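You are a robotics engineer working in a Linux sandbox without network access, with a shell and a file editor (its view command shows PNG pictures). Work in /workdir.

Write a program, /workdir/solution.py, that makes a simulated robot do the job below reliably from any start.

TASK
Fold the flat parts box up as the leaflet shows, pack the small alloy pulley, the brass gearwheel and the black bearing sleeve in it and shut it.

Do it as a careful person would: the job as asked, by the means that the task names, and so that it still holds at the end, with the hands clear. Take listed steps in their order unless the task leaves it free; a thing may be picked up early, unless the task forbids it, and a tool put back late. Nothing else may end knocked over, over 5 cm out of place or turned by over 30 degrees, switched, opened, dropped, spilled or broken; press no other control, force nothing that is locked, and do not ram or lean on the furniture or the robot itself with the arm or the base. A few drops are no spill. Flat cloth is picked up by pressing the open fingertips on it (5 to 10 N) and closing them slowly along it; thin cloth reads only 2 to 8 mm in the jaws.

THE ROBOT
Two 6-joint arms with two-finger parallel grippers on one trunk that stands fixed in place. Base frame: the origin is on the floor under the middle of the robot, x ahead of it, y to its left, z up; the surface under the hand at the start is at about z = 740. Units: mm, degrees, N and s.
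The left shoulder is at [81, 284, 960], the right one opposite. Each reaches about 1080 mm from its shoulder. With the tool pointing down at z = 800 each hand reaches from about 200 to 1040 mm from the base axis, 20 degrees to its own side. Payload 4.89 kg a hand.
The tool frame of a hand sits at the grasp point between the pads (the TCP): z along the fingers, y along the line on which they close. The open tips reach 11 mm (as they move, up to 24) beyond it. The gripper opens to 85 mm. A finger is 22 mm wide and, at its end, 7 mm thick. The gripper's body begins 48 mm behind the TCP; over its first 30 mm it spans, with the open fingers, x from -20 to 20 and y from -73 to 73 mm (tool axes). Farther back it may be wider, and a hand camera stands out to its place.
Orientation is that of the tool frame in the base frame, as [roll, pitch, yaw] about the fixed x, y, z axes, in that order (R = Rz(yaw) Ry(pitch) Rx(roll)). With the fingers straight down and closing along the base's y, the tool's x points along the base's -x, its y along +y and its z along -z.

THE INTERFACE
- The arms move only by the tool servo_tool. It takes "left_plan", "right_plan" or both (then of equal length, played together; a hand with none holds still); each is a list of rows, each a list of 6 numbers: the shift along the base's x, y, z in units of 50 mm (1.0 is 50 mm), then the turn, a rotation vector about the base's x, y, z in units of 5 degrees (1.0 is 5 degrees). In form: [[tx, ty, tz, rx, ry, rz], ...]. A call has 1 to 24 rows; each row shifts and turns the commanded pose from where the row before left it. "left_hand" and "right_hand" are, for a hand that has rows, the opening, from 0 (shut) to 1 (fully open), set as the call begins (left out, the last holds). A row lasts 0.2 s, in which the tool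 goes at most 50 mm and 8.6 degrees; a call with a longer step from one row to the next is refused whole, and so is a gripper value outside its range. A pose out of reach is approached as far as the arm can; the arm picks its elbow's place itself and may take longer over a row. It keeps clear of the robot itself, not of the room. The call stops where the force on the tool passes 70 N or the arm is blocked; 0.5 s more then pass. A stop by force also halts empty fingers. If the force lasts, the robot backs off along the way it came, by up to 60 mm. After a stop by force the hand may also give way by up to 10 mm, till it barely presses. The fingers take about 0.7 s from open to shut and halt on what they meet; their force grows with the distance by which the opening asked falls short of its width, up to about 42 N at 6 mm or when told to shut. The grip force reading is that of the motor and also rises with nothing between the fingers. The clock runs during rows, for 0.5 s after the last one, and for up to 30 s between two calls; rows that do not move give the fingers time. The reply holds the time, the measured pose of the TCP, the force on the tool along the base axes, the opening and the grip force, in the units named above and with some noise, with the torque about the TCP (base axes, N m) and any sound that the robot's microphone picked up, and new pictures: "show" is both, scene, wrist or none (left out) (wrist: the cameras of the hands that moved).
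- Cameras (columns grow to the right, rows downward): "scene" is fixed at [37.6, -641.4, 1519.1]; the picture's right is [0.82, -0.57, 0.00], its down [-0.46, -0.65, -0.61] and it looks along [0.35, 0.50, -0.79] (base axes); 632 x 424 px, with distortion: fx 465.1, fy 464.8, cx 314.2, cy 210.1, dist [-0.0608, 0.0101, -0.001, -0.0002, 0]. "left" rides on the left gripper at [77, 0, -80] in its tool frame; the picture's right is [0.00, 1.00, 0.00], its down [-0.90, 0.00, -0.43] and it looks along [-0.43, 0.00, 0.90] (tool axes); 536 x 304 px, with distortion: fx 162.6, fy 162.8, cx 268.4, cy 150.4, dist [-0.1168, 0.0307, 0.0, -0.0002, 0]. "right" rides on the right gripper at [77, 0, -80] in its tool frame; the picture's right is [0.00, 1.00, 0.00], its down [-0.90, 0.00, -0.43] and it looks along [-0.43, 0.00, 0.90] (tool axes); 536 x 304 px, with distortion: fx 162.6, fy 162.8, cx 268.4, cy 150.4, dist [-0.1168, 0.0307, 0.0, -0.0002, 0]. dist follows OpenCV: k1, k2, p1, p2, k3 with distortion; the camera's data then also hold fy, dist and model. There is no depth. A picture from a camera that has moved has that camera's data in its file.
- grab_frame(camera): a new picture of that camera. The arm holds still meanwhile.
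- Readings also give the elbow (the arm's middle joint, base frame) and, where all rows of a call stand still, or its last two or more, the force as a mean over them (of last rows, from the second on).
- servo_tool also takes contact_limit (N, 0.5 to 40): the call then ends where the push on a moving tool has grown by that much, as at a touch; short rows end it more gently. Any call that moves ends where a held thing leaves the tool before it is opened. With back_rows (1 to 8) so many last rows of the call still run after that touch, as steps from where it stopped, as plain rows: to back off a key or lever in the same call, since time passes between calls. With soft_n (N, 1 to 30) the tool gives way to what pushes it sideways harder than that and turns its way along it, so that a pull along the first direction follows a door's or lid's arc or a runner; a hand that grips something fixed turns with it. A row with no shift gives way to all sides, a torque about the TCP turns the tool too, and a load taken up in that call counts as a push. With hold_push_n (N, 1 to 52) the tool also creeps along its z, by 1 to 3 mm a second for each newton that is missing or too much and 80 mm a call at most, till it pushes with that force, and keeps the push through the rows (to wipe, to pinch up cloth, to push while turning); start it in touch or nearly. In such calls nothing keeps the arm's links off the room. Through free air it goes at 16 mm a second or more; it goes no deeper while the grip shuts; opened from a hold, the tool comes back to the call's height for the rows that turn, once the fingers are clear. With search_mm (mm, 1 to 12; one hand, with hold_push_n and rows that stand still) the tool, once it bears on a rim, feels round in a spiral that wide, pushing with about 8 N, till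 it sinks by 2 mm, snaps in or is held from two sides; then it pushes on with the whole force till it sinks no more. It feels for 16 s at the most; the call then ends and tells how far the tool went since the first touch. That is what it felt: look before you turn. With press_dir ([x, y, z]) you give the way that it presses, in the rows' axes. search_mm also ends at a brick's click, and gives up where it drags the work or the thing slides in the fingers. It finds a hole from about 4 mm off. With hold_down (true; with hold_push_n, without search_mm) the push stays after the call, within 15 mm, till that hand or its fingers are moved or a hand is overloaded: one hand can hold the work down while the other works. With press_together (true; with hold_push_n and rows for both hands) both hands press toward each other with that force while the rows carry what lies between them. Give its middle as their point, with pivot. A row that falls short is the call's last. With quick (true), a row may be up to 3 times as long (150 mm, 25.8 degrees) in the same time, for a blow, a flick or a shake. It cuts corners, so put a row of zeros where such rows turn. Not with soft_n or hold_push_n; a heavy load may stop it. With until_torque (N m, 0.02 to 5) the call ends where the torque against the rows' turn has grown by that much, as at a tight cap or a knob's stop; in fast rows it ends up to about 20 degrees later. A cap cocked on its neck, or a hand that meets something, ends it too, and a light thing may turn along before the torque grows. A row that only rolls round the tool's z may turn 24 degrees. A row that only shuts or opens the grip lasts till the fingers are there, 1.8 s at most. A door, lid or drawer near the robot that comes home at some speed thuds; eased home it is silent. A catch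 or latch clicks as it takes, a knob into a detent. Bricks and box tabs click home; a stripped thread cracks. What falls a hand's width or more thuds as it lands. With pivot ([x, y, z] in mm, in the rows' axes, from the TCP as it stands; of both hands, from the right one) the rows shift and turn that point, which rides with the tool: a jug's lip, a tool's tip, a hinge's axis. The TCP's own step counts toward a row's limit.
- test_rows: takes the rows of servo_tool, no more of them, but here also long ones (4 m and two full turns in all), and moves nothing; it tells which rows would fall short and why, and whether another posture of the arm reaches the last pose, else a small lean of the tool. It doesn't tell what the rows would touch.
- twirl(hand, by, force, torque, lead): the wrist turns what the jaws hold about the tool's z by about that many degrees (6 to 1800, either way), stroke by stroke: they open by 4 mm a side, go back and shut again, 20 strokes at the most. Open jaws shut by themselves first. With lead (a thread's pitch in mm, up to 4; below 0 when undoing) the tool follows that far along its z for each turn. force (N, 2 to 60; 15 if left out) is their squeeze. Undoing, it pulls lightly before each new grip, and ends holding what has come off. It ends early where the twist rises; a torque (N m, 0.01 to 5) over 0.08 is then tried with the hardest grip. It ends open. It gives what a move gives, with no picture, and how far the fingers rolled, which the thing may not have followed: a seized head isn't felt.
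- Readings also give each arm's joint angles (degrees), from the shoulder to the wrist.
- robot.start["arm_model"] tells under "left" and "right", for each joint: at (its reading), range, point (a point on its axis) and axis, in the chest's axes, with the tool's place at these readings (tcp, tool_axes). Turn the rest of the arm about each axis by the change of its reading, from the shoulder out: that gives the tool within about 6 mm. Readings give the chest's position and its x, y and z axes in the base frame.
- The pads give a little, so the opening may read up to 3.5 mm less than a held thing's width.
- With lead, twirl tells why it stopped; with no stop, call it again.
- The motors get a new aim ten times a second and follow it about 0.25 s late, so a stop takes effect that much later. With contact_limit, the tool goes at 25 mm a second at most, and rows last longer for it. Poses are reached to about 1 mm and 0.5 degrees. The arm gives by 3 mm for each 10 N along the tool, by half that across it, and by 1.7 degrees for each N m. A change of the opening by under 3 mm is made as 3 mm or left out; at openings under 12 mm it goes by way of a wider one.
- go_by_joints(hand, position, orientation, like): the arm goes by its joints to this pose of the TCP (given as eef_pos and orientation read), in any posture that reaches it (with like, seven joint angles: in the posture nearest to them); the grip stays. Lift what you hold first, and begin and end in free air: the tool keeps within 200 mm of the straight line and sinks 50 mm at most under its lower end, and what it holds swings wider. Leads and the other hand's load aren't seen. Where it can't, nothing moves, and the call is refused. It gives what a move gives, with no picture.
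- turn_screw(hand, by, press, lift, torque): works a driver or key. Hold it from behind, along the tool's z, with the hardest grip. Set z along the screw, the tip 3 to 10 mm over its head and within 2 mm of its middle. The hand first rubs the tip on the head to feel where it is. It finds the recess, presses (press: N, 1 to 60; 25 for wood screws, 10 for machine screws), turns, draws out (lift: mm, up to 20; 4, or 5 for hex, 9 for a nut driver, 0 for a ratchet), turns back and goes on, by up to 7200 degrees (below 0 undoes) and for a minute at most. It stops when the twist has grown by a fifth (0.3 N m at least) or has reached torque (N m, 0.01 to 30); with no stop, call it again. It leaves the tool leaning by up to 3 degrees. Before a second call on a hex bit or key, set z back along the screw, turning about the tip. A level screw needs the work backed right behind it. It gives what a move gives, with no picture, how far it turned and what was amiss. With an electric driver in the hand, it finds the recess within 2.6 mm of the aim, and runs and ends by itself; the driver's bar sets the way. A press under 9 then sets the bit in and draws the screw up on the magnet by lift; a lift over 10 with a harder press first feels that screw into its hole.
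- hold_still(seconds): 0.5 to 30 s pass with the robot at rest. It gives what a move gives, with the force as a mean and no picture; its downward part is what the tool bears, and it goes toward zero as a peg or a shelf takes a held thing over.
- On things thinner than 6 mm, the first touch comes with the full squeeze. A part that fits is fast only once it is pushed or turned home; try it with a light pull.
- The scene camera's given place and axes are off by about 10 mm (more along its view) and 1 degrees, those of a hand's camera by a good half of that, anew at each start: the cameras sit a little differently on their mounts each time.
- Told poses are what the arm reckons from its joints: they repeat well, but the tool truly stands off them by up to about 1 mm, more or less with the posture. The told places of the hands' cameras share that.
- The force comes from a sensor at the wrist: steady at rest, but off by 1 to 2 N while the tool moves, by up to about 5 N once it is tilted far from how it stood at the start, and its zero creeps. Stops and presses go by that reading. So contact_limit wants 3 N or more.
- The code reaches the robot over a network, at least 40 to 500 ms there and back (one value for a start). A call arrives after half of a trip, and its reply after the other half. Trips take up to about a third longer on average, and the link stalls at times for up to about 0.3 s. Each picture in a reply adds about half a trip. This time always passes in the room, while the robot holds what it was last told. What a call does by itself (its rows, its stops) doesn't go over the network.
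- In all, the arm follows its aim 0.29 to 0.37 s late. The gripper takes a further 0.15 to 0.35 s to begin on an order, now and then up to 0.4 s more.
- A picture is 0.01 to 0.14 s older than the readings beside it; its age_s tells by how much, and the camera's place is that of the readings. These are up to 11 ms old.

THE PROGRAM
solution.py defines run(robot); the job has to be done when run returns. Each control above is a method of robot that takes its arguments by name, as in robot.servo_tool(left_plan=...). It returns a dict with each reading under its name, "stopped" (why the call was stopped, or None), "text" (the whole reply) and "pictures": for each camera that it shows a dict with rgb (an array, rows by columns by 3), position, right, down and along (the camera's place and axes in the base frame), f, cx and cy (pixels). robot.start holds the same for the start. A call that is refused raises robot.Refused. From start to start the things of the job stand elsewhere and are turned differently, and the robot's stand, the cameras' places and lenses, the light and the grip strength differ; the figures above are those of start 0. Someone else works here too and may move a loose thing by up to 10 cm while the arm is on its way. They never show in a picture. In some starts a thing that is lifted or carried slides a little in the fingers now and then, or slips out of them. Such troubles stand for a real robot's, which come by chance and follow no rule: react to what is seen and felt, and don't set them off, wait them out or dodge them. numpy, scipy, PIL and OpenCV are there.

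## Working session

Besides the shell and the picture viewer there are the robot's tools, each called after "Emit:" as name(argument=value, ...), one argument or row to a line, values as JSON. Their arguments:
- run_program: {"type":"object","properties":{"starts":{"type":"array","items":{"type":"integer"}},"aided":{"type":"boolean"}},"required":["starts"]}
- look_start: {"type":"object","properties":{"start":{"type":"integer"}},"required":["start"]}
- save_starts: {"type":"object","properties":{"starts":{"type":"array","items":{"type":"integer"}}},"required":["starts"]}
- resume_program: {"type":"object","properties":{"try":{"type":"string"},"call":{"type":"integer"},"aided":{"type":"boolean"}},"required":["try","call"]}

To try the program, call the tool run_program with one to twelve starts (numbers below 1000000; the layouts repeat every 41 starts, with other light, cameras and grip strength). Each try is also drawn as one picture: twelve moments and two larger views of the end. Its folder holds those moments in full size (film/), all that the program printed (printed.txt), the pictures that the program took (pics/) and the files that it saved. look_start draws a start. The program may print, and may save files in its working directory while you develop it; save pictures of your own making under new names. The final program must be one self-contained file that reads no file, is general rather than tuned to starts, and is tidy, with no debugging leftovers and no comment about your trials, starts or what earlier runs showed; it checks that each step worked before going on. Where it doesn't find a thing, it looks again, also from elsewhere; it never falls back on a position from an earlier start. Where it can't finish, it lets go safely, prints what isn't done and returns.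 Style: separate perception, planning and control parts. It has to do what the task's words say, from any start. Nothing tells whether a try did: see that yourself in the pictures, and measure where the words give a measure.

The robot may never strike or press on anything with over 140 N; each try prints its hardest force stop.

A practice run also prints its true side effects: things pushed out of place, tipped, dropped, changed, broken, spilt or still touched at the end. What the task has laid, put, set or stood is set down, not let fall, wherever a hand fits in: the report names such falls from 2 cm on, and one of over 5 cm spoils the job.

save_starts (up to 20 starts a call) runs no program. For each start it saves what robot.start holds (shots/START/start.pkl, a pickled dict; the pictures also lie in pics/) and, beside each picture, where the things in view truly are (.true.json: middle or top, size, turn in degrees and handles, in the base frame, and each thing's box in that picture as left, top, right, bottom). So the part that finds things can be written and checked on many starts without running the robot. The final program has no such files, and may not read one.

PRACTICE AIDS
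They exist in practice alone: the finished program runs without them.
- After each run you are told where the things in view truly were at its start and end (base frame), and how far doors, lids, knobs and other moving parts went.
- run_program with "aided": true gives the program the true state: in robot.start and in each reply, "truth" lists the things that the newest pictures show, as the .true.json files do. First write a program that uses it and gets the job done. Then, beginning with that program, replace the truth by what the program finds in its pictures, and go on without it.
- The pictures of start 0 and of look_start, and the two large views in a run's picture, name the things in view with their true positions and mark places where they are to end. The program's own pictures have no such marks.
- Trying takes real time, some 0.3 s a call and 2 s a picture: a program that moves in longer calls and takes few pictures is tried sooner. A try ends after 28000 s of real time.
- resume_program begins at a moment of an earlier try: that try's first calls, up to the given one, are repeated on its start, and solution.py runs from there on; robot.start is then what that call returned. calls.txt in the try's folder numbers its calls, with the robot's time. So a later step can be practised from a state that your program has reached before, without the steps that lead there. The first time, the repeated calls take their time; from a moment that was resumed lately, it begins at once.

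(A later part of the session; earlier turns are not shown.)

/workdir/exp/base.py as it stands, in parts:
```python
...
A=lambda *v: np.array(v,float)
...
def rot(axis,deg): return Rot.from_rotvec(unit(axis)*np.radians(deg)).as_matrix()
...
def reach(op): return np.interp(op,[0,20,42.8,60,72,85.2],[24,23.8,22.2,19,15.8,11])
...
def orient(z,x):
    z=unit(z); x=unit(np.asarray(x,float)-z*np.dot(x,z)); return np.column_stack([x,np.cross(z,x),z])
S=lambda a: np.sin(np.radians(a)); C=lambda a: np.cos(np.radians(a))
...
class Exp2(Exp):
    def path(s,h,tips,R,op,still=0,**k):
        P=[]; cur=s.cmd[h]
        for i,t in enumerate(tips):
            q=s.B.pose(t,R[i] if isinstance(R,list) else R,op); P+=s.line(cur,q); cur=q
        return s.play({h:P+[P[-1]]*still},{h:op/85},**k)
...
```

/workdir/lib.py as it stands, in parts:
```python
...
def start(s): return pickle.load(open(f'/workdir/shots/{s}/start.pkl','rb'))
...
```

View /workdir/runs/015_start2/film.png

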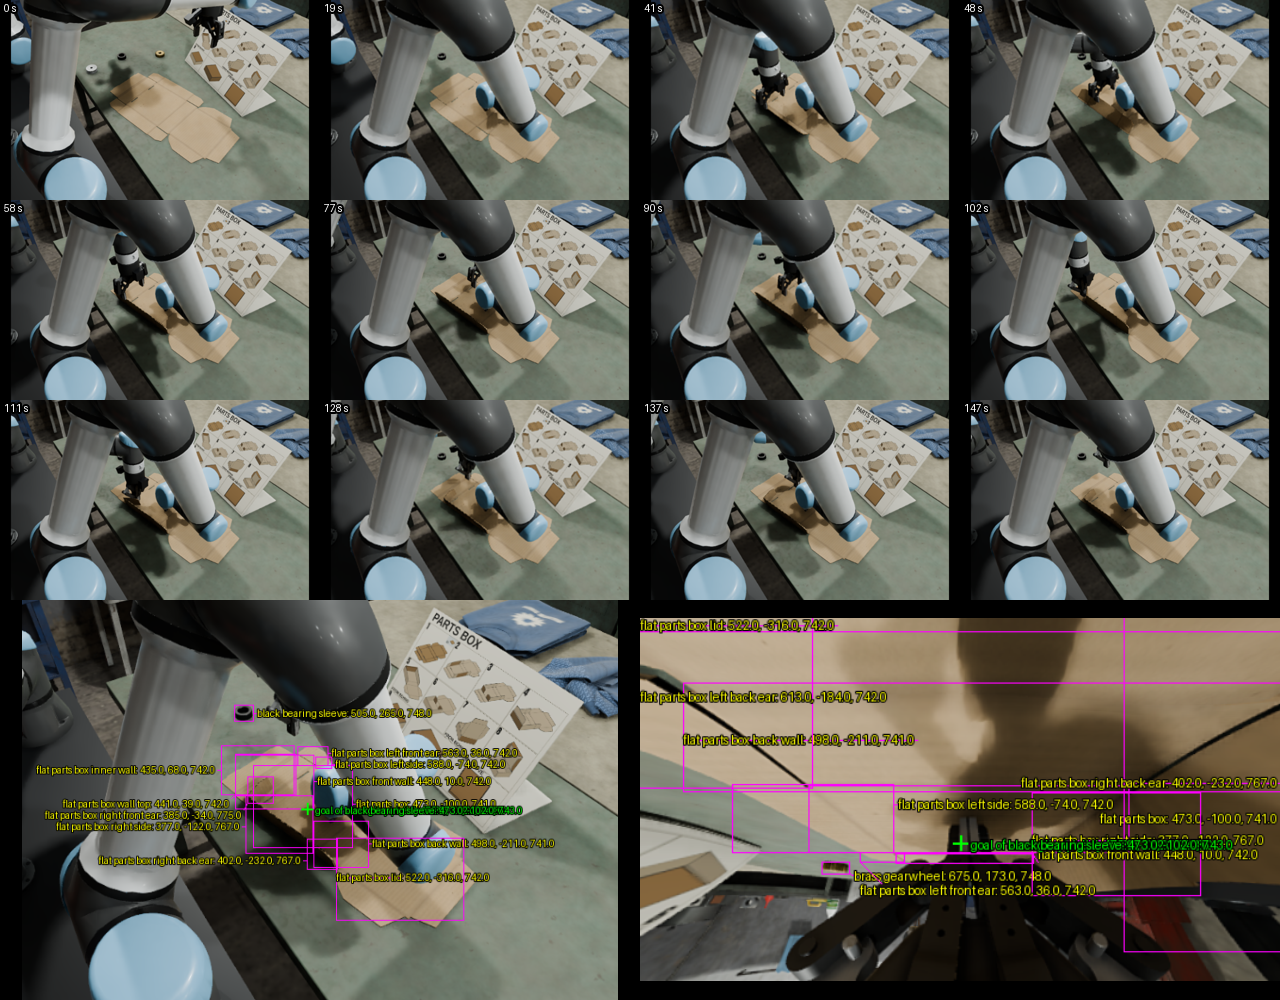

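```bash
cd /workdir && cat runs/015_start2/printed.txt | tail -40; cat runs/016_start2/printed.txt | tail -40; cat exp/e7.py; ls runs/*/pics | head -100 | tr '\n' ' '
```

```text
press tip [  0.3 -39.6   8.6] err [ 3.5 -1.6 15.3] F [ 1.9  0.1 42.6] M [0.12, -0.14, -0.03] op 0.0
table [-1.3  2.1  3.9]
z0 -0.0 r0 52.0 F [-16.7   1.9   0.6]
top F [-12.8   5.    7.3]
>> stage1 {'rs': 46.3} [474.0, -100.0, 741.0] -167.0 0 t 41.1
>> released {'rs': 21.1} [474.0, -100.0, 741.0] -167.0 0 t 42.5
over tip [-20.9  44.3  32.8] err [ 0.1 -0.6  3.4] F [-1.6  0.3  4.6] M [-0.03, 0.13, -0.01] op 85.2
>> over {'rs': 132.0} [474.0, -100.0, 741.0] -167.0 0 t 47.7
>> side {'rs': 77.4} [474.0, -100.0, 741.0] -167.0 0 t 58.0
table [ 0.6 -0.   2.3]
z0 -0.1 r0 50.4 F [1.5 1.  2.8]
top F [-0.1  0.6 -0.1]
>> stage1 {'rs': 77.4} [474.0, -100.0, 741.0] -167.0 0 t 77.0
>> released {'rs': 77.4} [474.0, -100.0, 741.0] -167.0 0 t 78.5
over tip [22.1 45.1 30.9] err [1.2 0.1 1.5] F [-0.1  0.6  0. ] M [-0.07, 0.02, 0.0] op 85.2
>> over {'rs': 77.4} [473.0, -100.0, 741.0] -167.0 0 t 83.8
>> side {'rs': 77.4} [473.0, -100.0, 741.0] -167.0 0 t 94.0
 tip [  0.7 -40.    8.5] err [ 3.9 -2.1 15.2] F [ 3.1 -0.2 42.1] M [0.07, -0.18, -0.04] op 0.0
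45 tip [-72.1 121.3  15.8] err [1.2 0.  1.8] F [-1.6  0.9 -0.1] M [-0.09, -0.1, 0.0] op 0.0
>> ear {'rfe': 45.1, 'rs': 91.6} [473.0, -100.0, 741.0] -167.0 0 t 101.4
90 tip [-50.4  95.7  15.2] err [1.1 0.1 1.2] F [-0.7  1.3  0.3] M [-0.03, 0.0, -0.01] op 0.0
>> ear {'rfe': 90.7, 'rs': 87.7} [473.0, -100.0, 741.0] -167.0 0 t 104.5
120 tip [-48.   75.2  15.5] err [ 1.6 -0.4  1.5] F [-0.3  1.2  0.4] M [-0.08, -0.04, -0.01] op 0.0
>> ear {'rfe': 119.3, 'rs': 84.6} [473.0, -100.0, 741.0] -167.0 0 t 107.5
150 tip [-59.   54.4  15.8] err [ 1.2 -0.5  1.8] F [0.  0.9 0.1] M [0.01, 0.03, -0.01] op 0.0
>> ear {'rfe': 147.9, 'rs': 74.5} [473.0, -100.0, 741.0] -167.0 0 t 110.5
>> ear free {'rfe': 87.3, 'rs': 74.0} [473.0, -100.0, 741.0] -167.0 0 t 120.5
45 tip [ 74.7 121.4  15.6] err [1.5 0.1 1.6] F [ 0.2  0.3 -0. ] M [0.0, 0.05, -0.01] op 0.0
>> ear {'rfe': 87.3, 'rs': 74.0} [473.0, -100.0, 741.0] -167.0 0 t 127.8
90 tip [52.8 95.1 15.2] err [ 1.3 -0.4  1.2] F [-0.1  0.6  0. ] M [-0.03, -0.02, -0.01] op 0.0
>> ear {'rfe': 87.3, 'rs': 74.0} [473.0, -100.0, 741.0] -167.0 0 t 130.8
120 tip [51.5 75.7 15.6] err [1.9 0.1 1.6] F [-0.1  0.6 -0.1] M [-0.1, -0.01, -0.02] op 0.0
>> ear {'rfe': 87.3, 'rs': 74.0} [473.0, -100.0, 741.0] -167.0 0 t 133.8
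150 tip [61.4 54.4 15.2] err [ 1.2 -0.5  1.2] F [-0.2  0.7 -0.1] M [-0.07, -0.05, -0.01] op 0.0
>> ear {'rfe': 87.3, 'rs': 74.0} [473.0, -100.0, 741.0] -167.0 0 t 136.8
>> ear free {'rfe': 87.3, 'rs': 74.0} [473.0, -100.0, 741.0] -167.0 0 t 146.9
press tip [  0.3 -39.6   8.6] err [ 3.5 -1.6 15.3] F [ 1.9  0.1 42.6] M [0.12, -0.14, -0.03] op 0.0
11 err [0.4 0.4 0.6] F [-0.1  0.5 -0.2] ["left joints allow a turn about the tool's z of: [140.0, -200.0]"]
3 err [0.5 0.3 1. ] F [-0.5 -0.2  0.2] ["left joints allow a turn about the tool's z of: [140.0, -200.0]"]
5 err [ 1.1 -0.1  1.2] F [0. 0. 0.] ["left joints allow a turn about the tool's z of: [140.0, -200.0]"]
8 err [0.6 0.  2.1] F [-1.2  2.2  4.1] ["left joints allow a turn about the tool's z of: [140.0, -200.0]"]
table [-1.3  2.1  3.9]
1 err [ 0.7 -0.1  0.9] F [-0.2 -0.1  0. ] ["left joints allow a turn about the tool's z of: [140.0, -200.0]"]
10 err [-3.4  0.2  0. ] F [-10.6  -0.2   0.4] ["left joints allow a turn about the tool's z of: [140.0, -200.0]"]
5 err [-4.9  0.8  0.2] F [-16.4   2.    0.2] ["left joints allow a turn about the tool's z of: [140.0, -200.0]"]
z0 -0.0 r0 52.0 F [-16.7   1.9   0.6]
23 err [-3.4  0.4  2.7] F [-12.4   4.5   7. ] ["left joints allow a turn about the tool's z of: [140.0, -200.0]"]
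top F [-12.8   5.    7.3]
4 err [ 0.9 -0.1  0.6] F [-0.1  0.1 -0.2] ["left joints allow a turn about the tool's z of: [140.0, -200.0]"]
4 err [ 0.4 -0.1  0.9] F [-0.5 -0.2  0.3] ["left joints allow a turn about the tool's z of: [140.0, -200.0]"]
21 err [ 0.1 -0.7  2.7] F [-1.3  0.   4.6] ["left joints allow a turn about the tool's z of: [130.0, -210.0]"]
time_s: 55.9
left_eef_pos: [440.8, -61.9, 782.9]
left_orientation: [177.3, 0.2, 103.5]
left_ft_force: [-1.0, 0.0, 3.9]
left_mean force: [-1.07, -0.16, 4.18]
left_moment: [-0.1, 0.16, 0.0]
left_opening: 85.2
left_finger_force: 0.3
left_joint angles: [39.9, 33.4, 0.0, 105.0, 140.2, 92.1, -36.7]
left_elbow: [235.1, 263.9, 1315.1]
right_eef_pos: [485.4, -152.4, 768.0]
right_orientation: [-178.6, 35.7, -75.8]
right_ft_force: [3.7, 1.5, 42.6]
right_mean force: [3.98, 1.38, 42.45]
right_moment: [0.04, -0.24, -0.06]
right_opening: 0.0
right_finger_force: 33.9
right_joint angles: [-0.6, 27.3, 0.0, 128.6, 147.2, 55.2, -107.1]
right_elbow: [255.0, -414.9, 1338.0]
chest position: [-0.5, 0.3, 960.0]
chest axes: [[1.0, 0.0, 0.0006], [0.0, 1.0, -0.0002], [-0.0006, 0.0002, 1.0]]
16 err [ 0.3 -0.1  1.1] F [-0.5  0.2 -0.2] ["left joints allow a turn about the tool's z of: [140.0, -200.0]"]
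4 err [ 0.3 -0.1  1. ] F [-0.1  0.4 -0.6] ["left joints allow a turn about the tool's z of: [140.0, -200.0]"]
def run(robot):
    c=Exp2(robot); B=c.B
    orig=robot.servo_tool
    def spy(**a):
        r=orig(**a); h='left'
        if 'left_plan' in a:
            spy.p=spy.p+np.array(a['left_plan'])[:,:3].sum(0)*50
            print(len(a['left_plan']),'err',B.R.T@(np.array(r['left_eef_pos'])-spy.p),'F',B.R.T@np.array(r['left_ft_force']),[l for l in r['text'].split('\n') if not l.startswith(('time_s','left_','right_','chest'))])
        return r
    spy.p=c.cmd['left'][0].copy()
    class W: pass
    w=W(); w.servo_tool=spy; w.grab_frame=robot.grab_frame; c.r=w
    H=orient((0,S(35),-C(35)),-Y)
    c.to('right',(0,-40,150),H); c.to('right',(0,-40,15),H,still=3); c.press('right',45)
    h='left'
    for sx in (-1,):
        e=X*sx; O=A(91.5*sx,45,0)
        c.to(h,(100*sx,60,150),orient(-Z,Y),85)
        R,P=c.edge_set(h,O,e,53.5,Y,16,50)
        c.path(h,[P(62,40)],R,85,still=3); c.path(h,[P(62,3)],R,85,still=3)
        tips=[P(52*C(a)+1.5*S(a),max(3,1.5+53.5*S(a)-16)) for a in np.arange(20,91,7)]+[P(38*C(a)+1.5*S(a),1.5+38*S(a)-1.5*C(a)) for a in np.linspace(95,140,7)]
        c.path(h,tips,R,85,still=3); r=robot.hold_still(seconds=6); print(r['text'])
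        c.path(h,tips[::-1][:10]+[P(35,40),P(35,90)],R,85,still=3)
        c.path(h,[P(35,90)],R,85,still=3)
runs/004_start2/pics: 000_left.json 000_left.png 000_right.json 000_right.png 000_scene.json 000_scene.png 001_right.json 001_right.png 002_right.json 002_right.png 003_right.json 003_right.png 005_right.json 005_right.png 006_right.json 006_right.png 008_right.json 008_right.png 009_right.json 009_right.png 010_right.json 010_right.png 012_right.json 012_right.png 013_left.json 013_left.png 016_left.json 016_left.png 019_left.json 019_left.png  runs/005_start2/pics: 000_left.json 000_left.png 000_right.json 000_right.png 000_scene.json 000_scene.png 016_scene.json 016_scene.png 019_scene.json 019_scene.png 022_scene.json 022_scene.png 025_scene.json 025_scene.png 027_scene.json 027_scene.png 030_scene.json 030_scene.png 032_scene.json 032_scene.png 034_scene.json 034_scene.png 036_scene.json 036_scene.png 038_scene.json 038_scene.png 040_scene.json 040_scene.png 042_scene.json 042_scene.png 045_scene.json 045_scene.png 048_scene.json 048_scene.png  runs/006_start2/pics: 000_left.json 000_left.png 000_right.json 000_right.png 000_scene.json 000_scene.png 019_scene.json 019_scene.png 021_scene.json 021_scene.png 024_scene.json 024_scene.png 027_scene.json 027_scene.png 030_scene.json 030_scene.png 032_scene.json 032_scene.png 035_scene.json 035_scene.png 037_scene.json 037_scene.png 039_scene.json 039_scene.png 041_scene.json 041_scene.png 043_scene.json 043_scene.png 045_scene.json 045_scene.png 047_scene.json 
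```

```bash
cd /workdir && python3 -c "
import lib,json
d=lib.start(1)
print(json.dumps(d['arm_model'])); print(d['text'])
print(d.keys())
"; cat runs/016_start2/calls.txt | head -20
```

```text
{"left": {"at": [2.69, 16.79, 0.0, 88.26, 105.04, 89.98, 2.66], "range": [[-170.0, 170.0], [-95.0, 112.0], [0.0, 0.0], [2.0, 164.0], [-66.0, 273.0], [-170.0, 170.0], [-175.0, 175.0]], "point": [[60.0, 420.0, 0.0], [53.5, 282.2, 0.0], [53.5, 282.2, 0.0], [182.3, 407.2, 406.9], [560.5, 389.5, 305.0], [554.5, 262.6, 305.0], [654.4, 257.9, 205.0]], "axis": [[0.0, 0.0, -1.0], [0.0469, 0.9989, 0.0], [0.0, 0.0, 0.0], [0.0469, 0.9989, 0.0], [-0.0469, -0.9989, 0.0], [0.9989, -0.0469, -0.0003], [0.0003, 0.0003, 1.0]], "slides": [false, false, false, false, false, false, false], "tcp": [654.3, 257.9, 63.0], "tool_axes": [[-1.0, 0.0004, 0.0003], [0.0004, 1.0, -0.0003], [-0.0003, -0.0003, -1.0]]}, "right": {"at": [0.93, 8.18, 0.0, 96.05, 104.16, 90.0, 0.96], "range": [[-170.0, 170.0], [-95.0, 112.0], [0.0, 0.0], [2.0, 164.0], [-66.0, 273.0], [-170.0, 170.0], [-175.0, 175.0]], "point": [[60.0, -420.0, 0.0], [57.8, -282.0, 0.0], [57.8, -282.0, 0.0], [120.3, -412.0, 420.7], [500.3, -405.9, 324.3], [498.2, -278.9, 324.3], [598.1, -277.3, 224.2]], "axis": [[0.0, 0.0, 1.0], [-0.0162, 0.9999, 0.0], [0.0, 0.0, 0.0], [-0.0162, 0.9999, 0.0], [0.0162, -0.9999, 0.0], [-0.9999, -0.0162, 0.0012], [-0.0012, -0.0001, -1.0]], "slides": [false, false, false, false, false, false, false], "tcp": [597.9, -277.3, 82.2], "tool_axes": [[-1.0, 0.0007, 0.0012], [0.0007, 1.0, -0.0001], [-0.0012, -0.0001, -1.0]]}}
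time_s: 0.0
left_eef_pos: [654.5, 257.6, 1023.1]
left_orientation: [-180.0, 0.0, -180.0]
left_ft_force: [0.0, 0.0, 0.0]
left_moment: [0.0, 0.0, 0.0]
left_opening: 85.1
left_finger_force: 0.1
left_joint angles: [2.7, 16.8, 0.0, 88.3, 105.0, 90.0, 2.7]
left_elbow: [183.0, 407.0, 1367.0]
right_eef_pos: [597.8, -277.4, 1042.1]
right_orientation: [-180.0, -0.1, 179.9]
right_ft_force: [0.0, 0.0, 0.0]
right_moment: [0.0, 0.0, 0.0]
right_opening: 85.1
right_finger_force: 0.1
right_joint angles: [0.9, 8.2, 0.0, 96.1, 104.2, 90.0, 1.0]
right_elbow: [119.9, -412.0, 1381.1]
chest position: [0.1, -0.1, 959.9]
chest axes: [[1.0, -0.0004, 0.0], [0.0004, 1.0, 0.0], [0.0, 0.0, 1.0]]
dict_keys(['stopped', 'text', 'time_s', 'left_eef_pos', 'left_orientation', 'left_ft_force', 'left_moment', 'left_opening', 'left_finger_force', 'left_joint angles', 'left_elbow', 'right_eef_pos', 'right_orientation', 'right_ft_force', 'right_moment', 'right_opening', 'right_finger_force', 'right_joint angles', 'right_elbow', 'chest position', 'chest axes', 'pictures', 'arm_model'])
1 3.7 s servo_tool
2 5.9 s servo_tool
3 7.6 s servo_tool
4 9.2 s servo_tool
5 10.8 s servo_tool
6 12.4 s servo_tool
7 14.1 s servo_tool
8 15.7 s servo_tool
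9 17.3 s servo_tool
10 18.9 s servo_tool
11 20.5 s servo_tool
12 24.4 s servo_tool
13 25.8 s servo_tool
14 27.6 s servo_tool
15 30.0 s servo_tool
16 31.0 s servo_tool
17 33.8 s servo_tool
18 35.7 s servo_tool
19 41.1 s servo_tool
20 42.7 s servo_tool
```

Emit:
look_start(
  start=1,
)

```text
time_s: 0.0
left_eef_pos: [654.5, 257.6, 1023.1]
left_orientation: [-180.0, 0.0, -180.0]
left_ft_force: [0.0, 0.0, 0.0]
left_moment: [0.0, 0.0, 0.0]
left_opening: 85.1
left_finger_force: 0.1
left_joint angles: [2.7, 16.8, 0.0, 88.3, 105.0, 90.0, 2.7]
left_elbow: [183.0, 407.0, 1367.0]
right_eef_pos: [597.8, -277.4, 1042.1]
right_orientation: [-180.0, -0.1, 179.9]
right_ft_force: [0.0, 0.0, 0.0]
right_moment: [0.0, 0.0, 0.0]
right_opening: 85.1
right_finger_force: 0.1
right_joint angles: [0.9, 8.2, 0.0, 96.1, 104.2, 90.0, 1.0]
right_elbow: [119.9, -412.0, 1381.1]
chest position: [0.1, -0.1, 959.9]
chest axes: [[1.0, -0.0004, 0.0], [0.0004, 1.0, 0.0], [0.0, 0.0, 1.0]]
pictures: runs/017_start1/pics/000_scene.png, runs/017_start1/pics/000_right.png, runs/017_start1/pics/000_left.png
```

```bash
cd /workdir && cat > kin.py <<'EOF'
import numpy as np, lib
from scipy.spatial.transform import Rotation as Rot
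M=lib.start(1)['arm_model']; CH=np.array([0,0,960.])
J=[0,1,3,4,5,6]
def frames(h,q):
    m=M[h]; R=np.eye(3); t=np.zeros(3); out=[]
    for j,a in zip(J,q):
        ax=np.array(m['axis'][j]); p=np.array(m['point'][j])+CH
        Q=Rot.from_rotvec(ax/np.linalg.norm(ax)*np.radians(a-m['at'][j])).as_matrix()
        out.append((R@p+t,R@ax))
        t=R@(p-Q@p)+t; R=R@Q
    return out,R@(np.array(m['tcp'])+CH)+t,R@np.array(m['tool_axes']).T
def home(h): return np.array([M[h]['at'][j] for j in J])
def ik(h,p,R,q=None):
    q=home(h) if q is None else np.array(q,float)
    for i in range(200):
        f,a,Q=frames(h,q); e=np.r_[(p-a)/300,Rot.from_matrix(R@Q.T).as_rotvec()]
        if np.linalg.norm(e)<1e-4: return q,True
        Jm=np.array([np.r_[np.cross(ax,a-o)/300,ax] for o,ax in f]).T
        d=np.linalg.solve(Jm.T@Jm+1e-4*np.eye(6),Jm.T@e); d*=min(1,0.2/np.abs(d).max()); q=q+np.degrees(d)
    return q,False
def inrange(h,q): return min(min(a-M[h]['range'][j][0],M[h]['range'][j][1]-a) for j,a in zip(J,q))
def caps(h,q,op=0):
    f,p,R=frames(h,q); P=[o for o,a in f]; x,y,z=R.T
    side=(P[1]-P[0]); side/=np.linalg.norm(side)
    up_end=P[2]+side*((P[1]-P[2])@side)
    wc=p-z*242; u=(wc-P[4])/np.linalg.norm(wc-P[4])
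    w=45+op*0.2
    return {'base':(P[0]-[0,0,160],P[0],65),'shoulder':(P[0],P[1]+side*10,62),'upper':(P[1],up_end,52),'elbow':(up_end+side*10,P[2],62),'fore':(P[2],P[3],43),
      'w1':(P[3],P[4]+side*12,43),'w2':(P[4],wc+u*12,43),'w3':(wc-z*12,p-z*142,42),'palm':(p-z*142,p-z*85,42),
      'link':(p-z*60-y*(w-15),p-z*60+y*(w-15),22),'f1':(p-z*45+y*(op/2+8),p+y*(op/2+3)+z*10,11),'f2':(p-z*45-y*(op/2+8),p-y*(op/2+3)+z*10,11),'cam':(p-z*90+x*77-y*8,p-z*90+x*77+y*8,26)}
def seg(a,b,c,d):
    t=np.linspace(0,1,25)[:,None]; P=a+(b-a)*t; v=d-c; s=np.clip((P-c)@v/(v@v+1e-9),0,1)[:,None]
    return np.linalg.norm(P-c-s*v,axis=1).min()
def gap(A,B):
    return min((seg(np.array(a[0]),a[1],np.array(b[0]),b[1])-a[2]-b[2],m,n) for m,a in A.items() for n,b in B.items())
def selfgap(A):
    return gap({k:A[k] for k in('palm','link','cam','w3','f1','f2')},{k:A[k] for k in('base','shoulder','upper','elbow','fore')})
EOF
cat > t1.py <<'EOF'
import sys; sys.path.insert(0,'exp')
from base import *; import kin
def pose(o,yaw,tip,R,op):
    B=rot(Z,yaw); Q=B@R; return np.r_[o,740]+B@np.array(tip,float)-Q[:,2]*reach(op),Q
H=orient((0,S(35),-C(35)),-Y)
cases={
 'near side':(((0,-40,5),H,0),((-110,45,0),orient(-Z,Y),85)),
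 'near side in':(((0,-40,5),H,0),((-20,45,30),orient(-Z,Y),85)),
 'far side':(((0,-40,5),H,0),((110,45,0),orient(-Z,Y),85)),
 'front camfar':(((0,-40,5),H,0),((0,55,25),orient(-Z,X),60)),
 'front camnear':(((0,-40,5),H,0),((0,55,25),orient(-Z,-X),60)),
 'backear n/camfar':(((-55,-55,14),orient(-Z,-Y),0),((0,83,20),orient(-Z,X),5)),
 'backear f/camfar':(((55,-55,14),orient(-Z,-Y),0),((0,83,20),orient(-Z,X),5)),
 'backear n/camnear':(((-55,-55,14),orient(-Z,-Y),0),((0,83,20),orient(-Z,-X),5)),
 'backear f/camnear':(((55,-55,14),orient(-Z,-Y),0),((0,83,20),orient(-Z,-X),5)),
 'lid edge':(((0,-310,0),orient(-Z,X),85),((0,83,20),orient(-Z,X),5)),
 'wing n':(((-95,-255,0),orient(-Z,-Y),85),((0,-170,5),orient((0,-S(35),-C(35)),Y),0)),
 'wing f':(((95,-255,0),orient(-Z,-Y),85),((0,-170,5),orient((0,-S(35),-C(35)),Y),0)),
}
for o,yaw in (((430,-211),0),((430,-100),0),((430,-150),-20),((430,-150),20),((500,-150),0),((380,-150),0)):
    print(o,yaw)
    for n,(r,l) in cases.items():
        qr,a=kin.ik('right',*pose(o,yaw,*r)); ql,b=kin.ik('left',*pose(o,yaw,*l))
        A_,B_=kin.caps('right',qr,r[2]),kin.caps('left',ql,l[2]); g=kin.gap(A_,B_)
        print('  %-18s'%n,a,b,'gap %.0f %s %s'%g,'self %.0f %.0f'%(kin.selfgap(A_)[0],kin.selfgap(B_)[0]),'lim %.0f %.0f'%(kin.inrange('right',qr),kin.inrange('left',ql)),qr.round(),ql.round())
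EOF
python3 t1.py
```

```text
(430, -211) 0
  near side          True True gap 89 f1 f1 self 72 77 lim 19 64 [ -19.   19.  145.  151.   57. -112.] [ 54.  39. 100. 139.  90. -36.]
  near side in       True True gap 68 palm palm self 72 77 lim 19 72 [ -19.   19.  145.  151.   57. -112.] [ 48.  40.  91. 132.  90. -42.]
  far side           True True gap 89 f2 f2 self 72 77 lim 19 61 [ -19.   19.  145.  151.   57. -112.] [ 40.  51.  75. 127.  90. -50.]
  front camfar       True True gap 50 f1 f1 self 72 77 lim 19 41 [ -19.   19.  145.  151.   57. -112.] [  46.   40.   91.  131.   90. -134.]
  front camnear      True True gap 50 f1 f2 self 72 77 lim 19 72 [ -19.   19.  145.  151.   57. -112.] [ 46.  40.  91. 131.  90.  46.]
  backear n/camfar   True True gap 53 w2 w2 self 77 77 lim 17 39 [  4.   9. 147. 157.  90. -86.] [  44.   38.   95.  133.   90. -136.]
  backear f/camfar   True True gap 46 w2 w2 self 77 77 lim 33 39 [  3.  19. 131. 151.  90. -87.] [  44.   38.   95.  133.   90. -136.]
  backear n/camnear  True True gap 53 w2 w2 self 77 77 lim 17 69 [  4.   9. 147. 157.  90. -86.] [ 44.  38.  95. 133.  90.  44.]
  backear f/camnear  True True gap 46 w2 w2 self 77 77 lim 33 69 [  3.  19. 131. 151.  90. -87.] [ 44.  38.  95. 133.  90.  44.]
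  lid edge           True True gap 211 shoulder w1 self 77 77 lim 21 39 [-36.  18. 143. 161.  90. 144.] [  44.   38.   95.  133.   90. -136.]
  wing n             True True gap 81 f2 f2 self 77 74 lim 4 54 [ -38.   10.  160.  170.   90. -128.] [ 50.  58.  75. 161.  68. -35.]
  wing f             True True gap 81 f1 f1 self 77 74 lim 34 54 [ -22.   25.  130.  154.   90. -112.] [ 50.  58.  75. 161.  68. -35.]
(430, -100) 0
  near side          True True gap 89 f1 f1 self 72 77 lim 22 47 [ -1.  25. 142. 166.  55. -91.] [ 47.  31. 117. 148.  90. -43.]
  near side in       True True gap 68 palm palm self 72 77 lim 22 56 [ -1.  25. 142. 166.  55. -91.] [ 40.  31. 108. 140.  90. -50.]
  far side           True True gap 89 f2 f2 self 72 77 lim 22 69 [ -1.  25. 142. 166.  55. -91.] [ 33.  43.  93. 136.  90. -57.]
  front camfar       True True gap 50 f2 f1 self 72 77 lim 22 33 [ -1.  25. 142. 166.  55. -91.] [  38.   32.  108.  139.   90. -142.]
  front camnear      True True gap 50 f2 f2 self 72 77 lim 22 56 [ -1.  25. 142. 166.  55. -91.] [ 38.  32. 108. 139.  90.  38.]
  backear n/camfar   True True gap 52 w2 w2 self 77 77 lim 26 31 [ 21.  15. 138. 153.  90. -69.] [  36.   29.  111.  141.   90. -144.]
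  backear f/camfar   True True gap 53 w2 w2 self 77 77 lim 40 31 [ 16.  24. 124. 147.  90. -74.] [  36.   29.  111.  141.   90. -144.]
  backear n/camnear  True True gap 52 w2 w2 self 77 77 lim 26 53 [ 21.  15. 138. 153.  90. -69.] [ 36.  29. 111. 141.  90.  36.]
  backear f/camnear  True True gap 53 w2 w2 self 77 77 lim 40 53 [ 16.  24. 124. 147.  90. -74.] [ 36.  29. 111. 141.  90.  36.]
  lid edge           True True gap 271 w1 w2 self 77 77 lim 15 31 [-20.  17. 145. 162.  90. 160.] [  36.   29.  111.  141.   90. -144.]
  wing n             True True gap 81 f2 f2 self 77 73 lim 5 63 [ -15.   10.  159.  169.   90. -105.] [ 44.  49.  95. 170.  65. -41.]
  wing f             True True gap 81 f1 f1 self 77 73 lim 35 63 [ -9.  25. 129. 154.  90. -99.] [ 44.  49.  95. 170.  65. -41.]
(430, -150) -20
  near side          True True gap 89 f1 f1 self 70 77 lim 10 51 [ -9.  26. 154. 188.  56. -76.] [ 46.  33. 113. 146.  90. -64.]
  near side in       True True gap 68 palm palm self 70 77 lim 10 64 [ -9.  26. 154. 188.  56. -76.] [ 43.  36. 100. 136.  90. -67.]
  far side           True True gap 89 f2 f2 self 70 77 lim 10 62 [ -9.  26. 154. 188.  56. -76.] [ 39.  50.  78. 128.  90. -71.]
  front camfar       True True gap 50 f2 f1 self 70 77 lim 10 -26 [ -9.  26. 154. 188.  56. -76.] [ 41.  37.  98. 134.  90. 201.]
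  front camnear      True True gap 50 f2 f2 self 70 77 lim 10 66 [ -9.  26. 154. 188.  56. -76.] [ 41.  37.  98. 134.  90.  21.]
  backear n/camfar   True True gap 52 w2 w2 self 77 77 lim 22 -24 [ 18.  12. 142. 155.  90. -52.] [ 39.  35. 101. 136.  90. 199.]
  backear f/camfar   True True gap 53 w2 w2 self 77 77 lim 32 -24 [  9.  19. 132. 151.  90. -61.] [ 39.  35. 101. 136.  90. 199.]
  backear n/camnear  True True gap 52 w2 w2 self 77 77 lim 22 63 [ 18.  12. 142. 155.  90. -52.] [ 39.  35. 101. 136.  90.  19.]
  backear f/camnear  True True gap 53 w2 w2 self 77 77 lim 32 63 [  9.  19. 132. 151.  90. -61.] [ 39.  35. 101. 136.  90.  19.]
  lid edge           True True gap 262 shoulder w1 self 77 77 lim -20 -24 [ -35.    9.  162.  171.   90. -195.] [ 39.  35. 101. 136.  90. 199.]
  wing n             True True gap 81 f2 f2 self 49 72 lim -9 62 [-23.   4. 173. 176.  90. -93.] [ 47.  50.  89. 157.  59. -58.]
  wing f             True True gap 81 f1 f1 self 77 72 lim 19 62 [-21.  17. 145. 162.  90. -91.] [ 47.  50.  89. 157.  59. -58.]
(430, -150) 20
  near side          True True gap 89 f1 f1 self 72 77 lim 31 60 [  -6.   23.  133.  139.   59. -121.] [ 54.  37. 104. 141.  90. -16.]
  near side in       True True gap 68 palm palm self 72 77 lim 31 63 [  -6.   23.  133.  139.   59. -121.] [ 46.  35. 101. 136.  90. -24.]
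  far side           True True gap 89 f2 f2 self 72 77 lim 31 70 [  -6.   23.  133.  139.   59. -121.] [ 35.  42.  94. 136.  90. -35.]
  front camfar       True True gap 50 f1 f1 self 72 77 lim 31 59 [  -6.   23.  133.  139.   59. -121.] [  44.   35.  102.  136.   90. -116.]
  front camnear      True True gap 50 f1 f2 self 72 77 lim 31 62 [  -6.   23.  133.  139.   59. -121.] [ 44.  35. 102. 136.  90.  64.]
  backear n/camfar   True True gap 52 w2 w2 self 77 77 lim 23 57 [ 11.  13. 141. 154.  90. -99.] [  42.   32.  107.  139.   90. -118.]
  backear f/camfar   True True gap 28 w1 w2 self 77 77 lim 40 57 [ 13.  24. 124. 147.  90. -97.] [  42.   32.  107.  139.   90. -118.]
  backear n/camnear  True True gap 52 w2 w2 self 77 77 lim 23 57 [ 11.  13. 141. 154.  90. -99.] [ 42.  32. 107. 139.  90.  62.]
  backear f/camnear  True True gap 28 w1 w2 self 77 77 lim 40 57 [ 13.  24. 124. 147.  90. -97.] [ 42.  32. 107. 139.  90.  62.]
  lid edge           True True gap 235 w1 w2 self 77 77 lim 34 57 [-19.  25. 128. 153.  90. 141.] [  42.   32.  107.  139.   90. -118.]
  wing n             True True gap 81 f2 f2 self 77 75 lim 19 58 [ -22.   17.  145.  162.   90. -132.] [ 46.  54.  85. 172.  77. -20.]
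  wing f             True True gap 81 w1 w3 self 77 75 lim 48 58 [  -8.   31.  116.  147.   90. -118.] [ 46.  54.  85. 172.  77. -20.]
(500, -150) 0
  near side          True True gap 89 f1 f1 self 72 77 lim 31 61 [ -7.  27. 133. 155.  55. -99.] [ 45.  37. 103. 141.  90. -45.]
  near side in       True True gap 68 palm palm self 72 77 lim 31 71 [ -7.  27. 133. 155.  55. -99.] [ 40.  39.  93. 133.  90. -50.]
  far side           True True gap 89 f2 f2 self 72 77 lim 31 61 [ -7.  27. 133. 155.  55. -99.] [ 34.  51.  75. 126.  90. -56.]
  front camfar       True True gap 50 f2 f1 self 72 77 lim 31 33 [ -7.  27. 133. 155.  55. -99.] [  38.   40.   92.  132.   90. -142.]
  front camnear      True True gap 50 f1 f2 self 72 77 lim 31 72 [ -7.  27. 133. 155.  55. -99.] [ 38.  40.  92. 132.  90.  38.]
  backear n/camfar   True True gap 53 w2 w2 self 77 77 lim 31 31 [ 11.  18. 133. 151.  90. -79.] [  36.   38.   96.  134.   90. -144.]
  backear f/camfar   True True gap 51 w2 w2 self 77 77 lim 47 31 [  9.  27. 117. 144.  90. -81.] [  36.   38.   96.  134.   90. -144.]
  backear n/camnear  True True gap 53 w2 w2 self 77 77 lim 31 68 [ 11.  18. 133. 151.  90. -79.] [ 36.  38.  96. 134.  90.  36.]
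  backear f/camnear  True True gap 51 w2 w2 self 77 77 lim 47 68 [  9.  27. 117. 144.  90. -81.] [ 36.  38.  96. 134.  90.  36.]
  lid edge           True True gap 265 w1 w2 self 77 77 lim 18 31 [-23.  23. 134. 156.  90. 157.] [  36.   38.   96.  134.   90. -144.]
  wing n             True True gap 81 f2 f2 self 77 73 lim 15 56 [ -20.   15.  149.  164.   90. -110.] [ 43.  56.  79. 160.  65. -42.]
  wing f             True True gap 81 f1 f1 self 77 73 lim 46 56 [ -13.   30.  118.  149.   90. -103.] [ 43.  56.  79. 160.  65. -42.]
(380, -150) 0
  near side          True True gap 89 f1 f1 self 72 77 lim 12 51 [ -10.   19.  152.  163.   56. -103.] [ 54.  33. 113. 146.  90. -36.]
  near side in       True True gap 68 palm palm self 72 77 lim 12 58 [ -10.   19.  152.  163.   56. -103.] [ 47.  33. 106. 139.  90. -43.]
  far side           True True gap 89 f2 f2 self 72 77 lim 12 69 [ -10.   19.  152.  163.   56. -103.] [ 39.  43.  92. 135.  90. -51.]
  front camfar       True True gap 50 f1 f1 self 72 77 lim 12 40 [ -10.   19.  152.  163.   56. -103.] [  45.   33.  105.  138.   90. -135.]
  front camnear      True True gap 50 f1 f2 self 72 77 lim 12 59 [ -10.   19.  152.  163.   56. -103.] [ 45.  33. 105. 138.  90.  45.]
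  backear n/camfar   True True gap 51 w2 w2 self 77 77 lim 15 38 [ 16.   8. 149. 157.  90. -74.] [  43.   30.  110.  140.   90. -137.]
  backear f/camfar   True True gap 51 w2 w2 self 77 77 lim 29 38 [ 12.  17. 135. 152.  90. -78.] [  43.   30.  110.  140.   90. -137.]
  backear n/camnear  True True gap 51 w2 w2 self 77 77 lim 15 54 [ 16.   8. 149. 157.  90. -74.] [ 43.  30. 110. 140.  90.  43.]
  backear f/camnear  True True gap 51 w2 w2 self 77 77 lim 29 54 [ 12.  17. 135. 152.  90. -78.] [ 43.  30. 110. 140.  90.  43.]
  lid edge           True True gap 228 shoulder w3 self 77 77 lim 11 38 [-32.  13. 153. 166.  90. 148.] [  43.   30.  110.  140.   90. -137.]
  wing n             True True gap 81 f2 f2 self 77 74 lim -5 61 [ -33.    6.  169.  174.   90. -123.] [ 50.  51.  92. 171.  68. -35.]
  wing f             True True gap 81 f1 f1 self 77 74 lim 26 61 [ -17.   21.  138.  159.   90. -107.] [ 50.  51.  92. 171.  68. -35.]
```

```bash
cd /workdir && cat > exp/b2.py <<'EOF'
import numpy as np, cv2
from scipy.spatial.transform import Rotation as Rot
np.set_printoptions(precision=1,suppress=True,linewidth=200)
X,Y,Z=np.eye(3)
A=lambda *v: np.array(v,float)
S=lambda a: np.sin(np.radians(a)); C=lambda a: np.cos(np.radians(a))
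def unit(v): v=np.asarray(v,float); return v/np.linalg.norm(v)
def rot(axis,deg): return Rot.from_rotvec(unit(axis)*np.radians(deg)).as_matrix()
def orient(z,x):
    z=unit(z); x=unit(np.asarray(x,float)-z*np.dot(x,z)); return np.column_stack([x,np.cross(z,x),z])
def reach(op): return np.interp(op,[0,20,42.8,60,72,85.2],[24,23.8,22.2,19,15.8,11])
def truth(d): return {t['name'].replace('flat parts box ','').replace('flat parts box','box'):t for t in d['truth']}
class World:
    def __init__(s,robot):
        s.r=robot; s.last=robot.start; s.L=Hand(s,'left'); s.Rt=Hand(s,'right'); s.T={}
    def frame(s,cams=('scene',)):
        T=truth(s.r.start) if s.r.start['time_s']==0 and s.last is s.r.start else s.ang('frame',cams)
        b=T['box']; a=np.radians(b['yaw']-180)
        for n in ('lid','inner wall'):
            if n in T and abs(T[n]['now'])<1 and abs(T.get('back wall' if n=='lid' else 'front wall',{'now':9})['now'])<1:
                v=(np.array(T[n]['centre'])-b['centre'])*(-1 if n=='lid' else 1); a=np.arctan2(v[1],v[0])-np.pi/2; break
        s.o=A(b['centre'][0],b['centre'][1],740); s.R=rot(Z,np.degrees(a))
    def ang(s,tag='',cams=('scene',)):
        T={}
        for cam in cams: T.update(truth(s.r.grab_frame(camera=cam)))
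        s.T=T; b=T.get('box',{})
        print('>>',tag,' '.join('%s=%.0f'%(''.join(w[0] for w in n.split()) if ' ' in n else n,t['now']) for n,t in sorted(T.items()) if 'now' in t and abs(t['now'])>0.9),b.get('centre'),b.get('yaw'),b.get('tilt'),'t',s.last['time_s'])
        return T
    def wait(s,t):
        s.last=s.r.hold_still(seconds=t); s.note()
    def note(s):
        extra=[l for l in s.last['text'].split('\n') if not l.startswith(('time_s','left_','right_','chest','left joints','right joints','pictures'))]
        if extra: print('TEXT',extra)
    def play(s,paths,**kw):
        n=max(len(p) for p in paths.values())
        paths={h:list(p)+[p[-1]]*(n-len(p)) for h,p in paths.items()}
        for i in range(0,n,24):
            a=dict(kw)
            for h,p in paths.items():
                a[h.name+'_plan']=h.rows(p[i:i+24]); a[h.name+'_hand']=min(1,h.op/85)
            s.last=s.r.servo_tool(**a)
            for h,p in paths.items(): h.cmd=p[i:i+24][-1]
            if s.last['stopped']:
                if 'as was asked' not in s.last['stopped']: print('STOP',s.last['stopped'])
                for h in paths: h.sync()
                break
            s.note()
            for h in paths:
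                if np.linalg.norm(h.meas()[0]-h.cmd[0])>24: print('SHORT',h.name,h.meas()[0],h.cmd[0]); raise SystemExit
def line(a,b,step=45,turn=8):
    (p,R),(q,Q)=a,b; v=Rot.from_matrix(Q@R.T).as_rotvec()
    n=max(1,int(np.ceil(max(np.linalg.norm(q-p)/step,np.degrees(np.linalg.norm(v))/turn))))
    return [(p+(q-p)*k/n,Rot.from_rotvec(v*k/n).as_matrix()@R) for k in range(1,n+1)]
class Hand:
    def __init__(s,w,name):
        s.w=w; s.name=name; s.sync(); s.op=min(85,w.last[name+'_opening']); s.zero=np.zeros(3); s.O=None; s.f=0
        if s.op<6: s.op=0
    def meas(s): return np.array(s.w.last[s.name+'_eef_pos'],float),Rot.from_euler('xyz',s.w.last[s.name+'_orientation'],degrees=True).as_matrix()
    def sync(s): s.cmd=s.meas()
    def rows(s,poses):
        p,R=s.cmd; out=[]
        for q,Q in poses:
            out.append([float(x) for x in np.r_[(q-p)/50,np.degrees(Rot.from_matrix(Q@R.T).as_rotvec())/5]]); p,R=q,Q
        return out
    def raw(s): return np.array(s.w.last.get(s.name+'_mean force',s.w.last[s.name+'_ft_force']))
    def tare(s): s.zero=s.raw()
    def F(s): return s.w.R.T@(s.raw()-s.zero)
    def set(s,O=None,op=None,finger=None):
        """O: orientation in box frame, finger: box-frame direction of the finger whose pad tip is the working point (0: middle)"""
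        if O is not None: s.O=O
        if op is not None: s.op=op
        if finger is not None: s.f=np.sign(s.O[:,1]@finger) if np.ndim(finger) else 0
        return s
    def pose(s,tip,O=None):
        Q=s.w.R@(s.O if O is None else O)
        return s.w.o+s.w.R@np.asarray(tip,float)-Q[:,2]*reach(s.op)-Q[:,1]*s.f*s.op/2,Q
    def tip(s):
        p,Q=s.meas(); op=s.w.last[s.name+'_opening']; return s.w.R.T@(p+Q[:,2]*reach(op)+Q[:,1]*s.f*op/2-s.w.o)
    def plan(s,*tips,still=0,step=45,turn=8):
        P=[]; cur=s.cmd
        for t in tips:
            q=s.pose(*t) if len(t)==2 else s.pose(t); P+=line(cur,q,step,turn); cur=q
        return P+[cur]*still
    def go(s,*tips,still=0,step=45,turn=8,**kw): s.w.play({s:s.plan(*tips,still=still,step=step,turn=turn)},**kw)
    def by(s,d,still=0,step=45,**kw):
        P=line(s.cmd,(s.cmd[0]+s.w.R@np.asarray(d,float),s.cmd[1]),step); s.w.play({s:P+[P[-1]]*still},**kw)
    def rp(s,tag=''): print('  ',tag,'tip',s.tip(),'err',s.w.R.T@(s.meas()[0]-s.cmd[0]),'F',s.F(),'M',np.round(s.w.R.T@s.w.last[s.name+'_moment']*10),'op',s.w.last[s.name+'_opening'],s.w.last[s.name+'_finger_force'])
    def press(s,f):
        s.tare(); s.by((0,0,-20),step=3,contact_limit=3); s.by((0,0,-f/2.9*0.5),still=3)
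        for k in range(7):
            e=s.F()-A(0,0,f)
            if np.linalg.norm(e[:2])<2 and abs(e[2])<3: break
            s.by((e[0]/5,e[1]/5,np.clip(e[2]/2.8,-5,5)),still=3)
        s.rp('press%d'%k)
def edge_lift(h,O,e,L,cam,N,top,op=85,gap=8):
    """O hinge point, e outward direction, L panel length"""
    h.set(orient(-Z*C(3)-e*S(3),cam),op,e)
    P=lambda r,z: O+e*r+Z*z
    h.go(P(L+gap,75),P(L+gap,6),still=3); h.sync(); h.tare()
    h.go(P(L+gap,-2.2),step=3,still=3); z0=-2.2+max(0,h.F()[2]-1.2)/3; h.rp('table')
    h.go(P(L+gap,z0),P(L-4,z0),step=2,still=3); h.rp('edge'); r0=(h.tip()-O)@e
    r=r0-N/2.9; h.go(P(r,z0),still=3); h.rp('load')
    h.go(*[P(r*C(a),z0+(r+2)*S(a)) for a in np.linspace(0,top,14)[1:]],still=8); h.rp('top')
    return P,r0
def side(w,h,sx):
    e=X*sx
    P,r0=edge_lift(h,A(91.5*sx,45,0),e,53.5,Y,16,50)
    tips=[P(52*C(a)+1.5*S(a),max(3,1.5+53.5*S(a)-16)) for a in np.arange(20,91,10)]+[P(38*C(a)+1.5*S(a),1.5+38*S(a)-1.5*C(a)) for a in np.linspace(98,150,7)]
    h.go(P(62,42),P(62,3),*tips,still=3); h.rp('over'); w.wait(3)
    h.go(*tips[::-1][:9:2],P(35,40),P(35,90))
def ear(w,h,sx,sy,top=135):
    h.set(orient(-Z,Y*sy),0,0)
    def tip(a,r=40,z=14):
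        d=A(-sx*S(a),sy*C(a),0); m=A(sx*C(a),sy*S(a),0)
        return A(91.5*sx,83*sy,z)+d*r+m*(1.5+11*abs(m[1])+7*abs(m[0]))
    h.go(tip(0,z=90)+X*sx*25,still=2); h.go(tip(0)+X*sx*25,*[tip(a) for a in np.linspace(0,top,12)],still=10); h.rp('ear')
    h.go(*[tip(a) for a in np.linspace(top,60,6)],tip(60,z=90))
EOF
cat > exp/f1.py <<'EOF'
def run(robot):
    w=World(robot); w.frame(); L,R=w.L,w.Rt
    R.set(orient((0,S(35),-C(35)),-Y),0,0); L.set(orient(-Z,Y),85,0)
    w.play({R:R.plan((0,-40,150),(0,-40,18),still=3),L:L.plan((-100,150,200))}); R.press(45)
    for sx in (-1,1): side(w,L,sx); w.ang('side',('left',))
    for sx in (1,-1): ear(w,L,sx,1)
    L.set(orient(-Z,-X),85,0); L.go((0,160,120)); w.ang('ears',('scene','left')); w.wait(0.5)
    P,r0=edge_lift(L,A(0,86.6,0),Y,109.7,-X,8,45); w.ang('front lift',('scene','left'))
    L.go(P(122,85)); w.ang('released',('scene','left')); w.wait(0.5)
EOF
cat exp/b2.py exp/f1.py > solution.py
```

```text
(no output)
```

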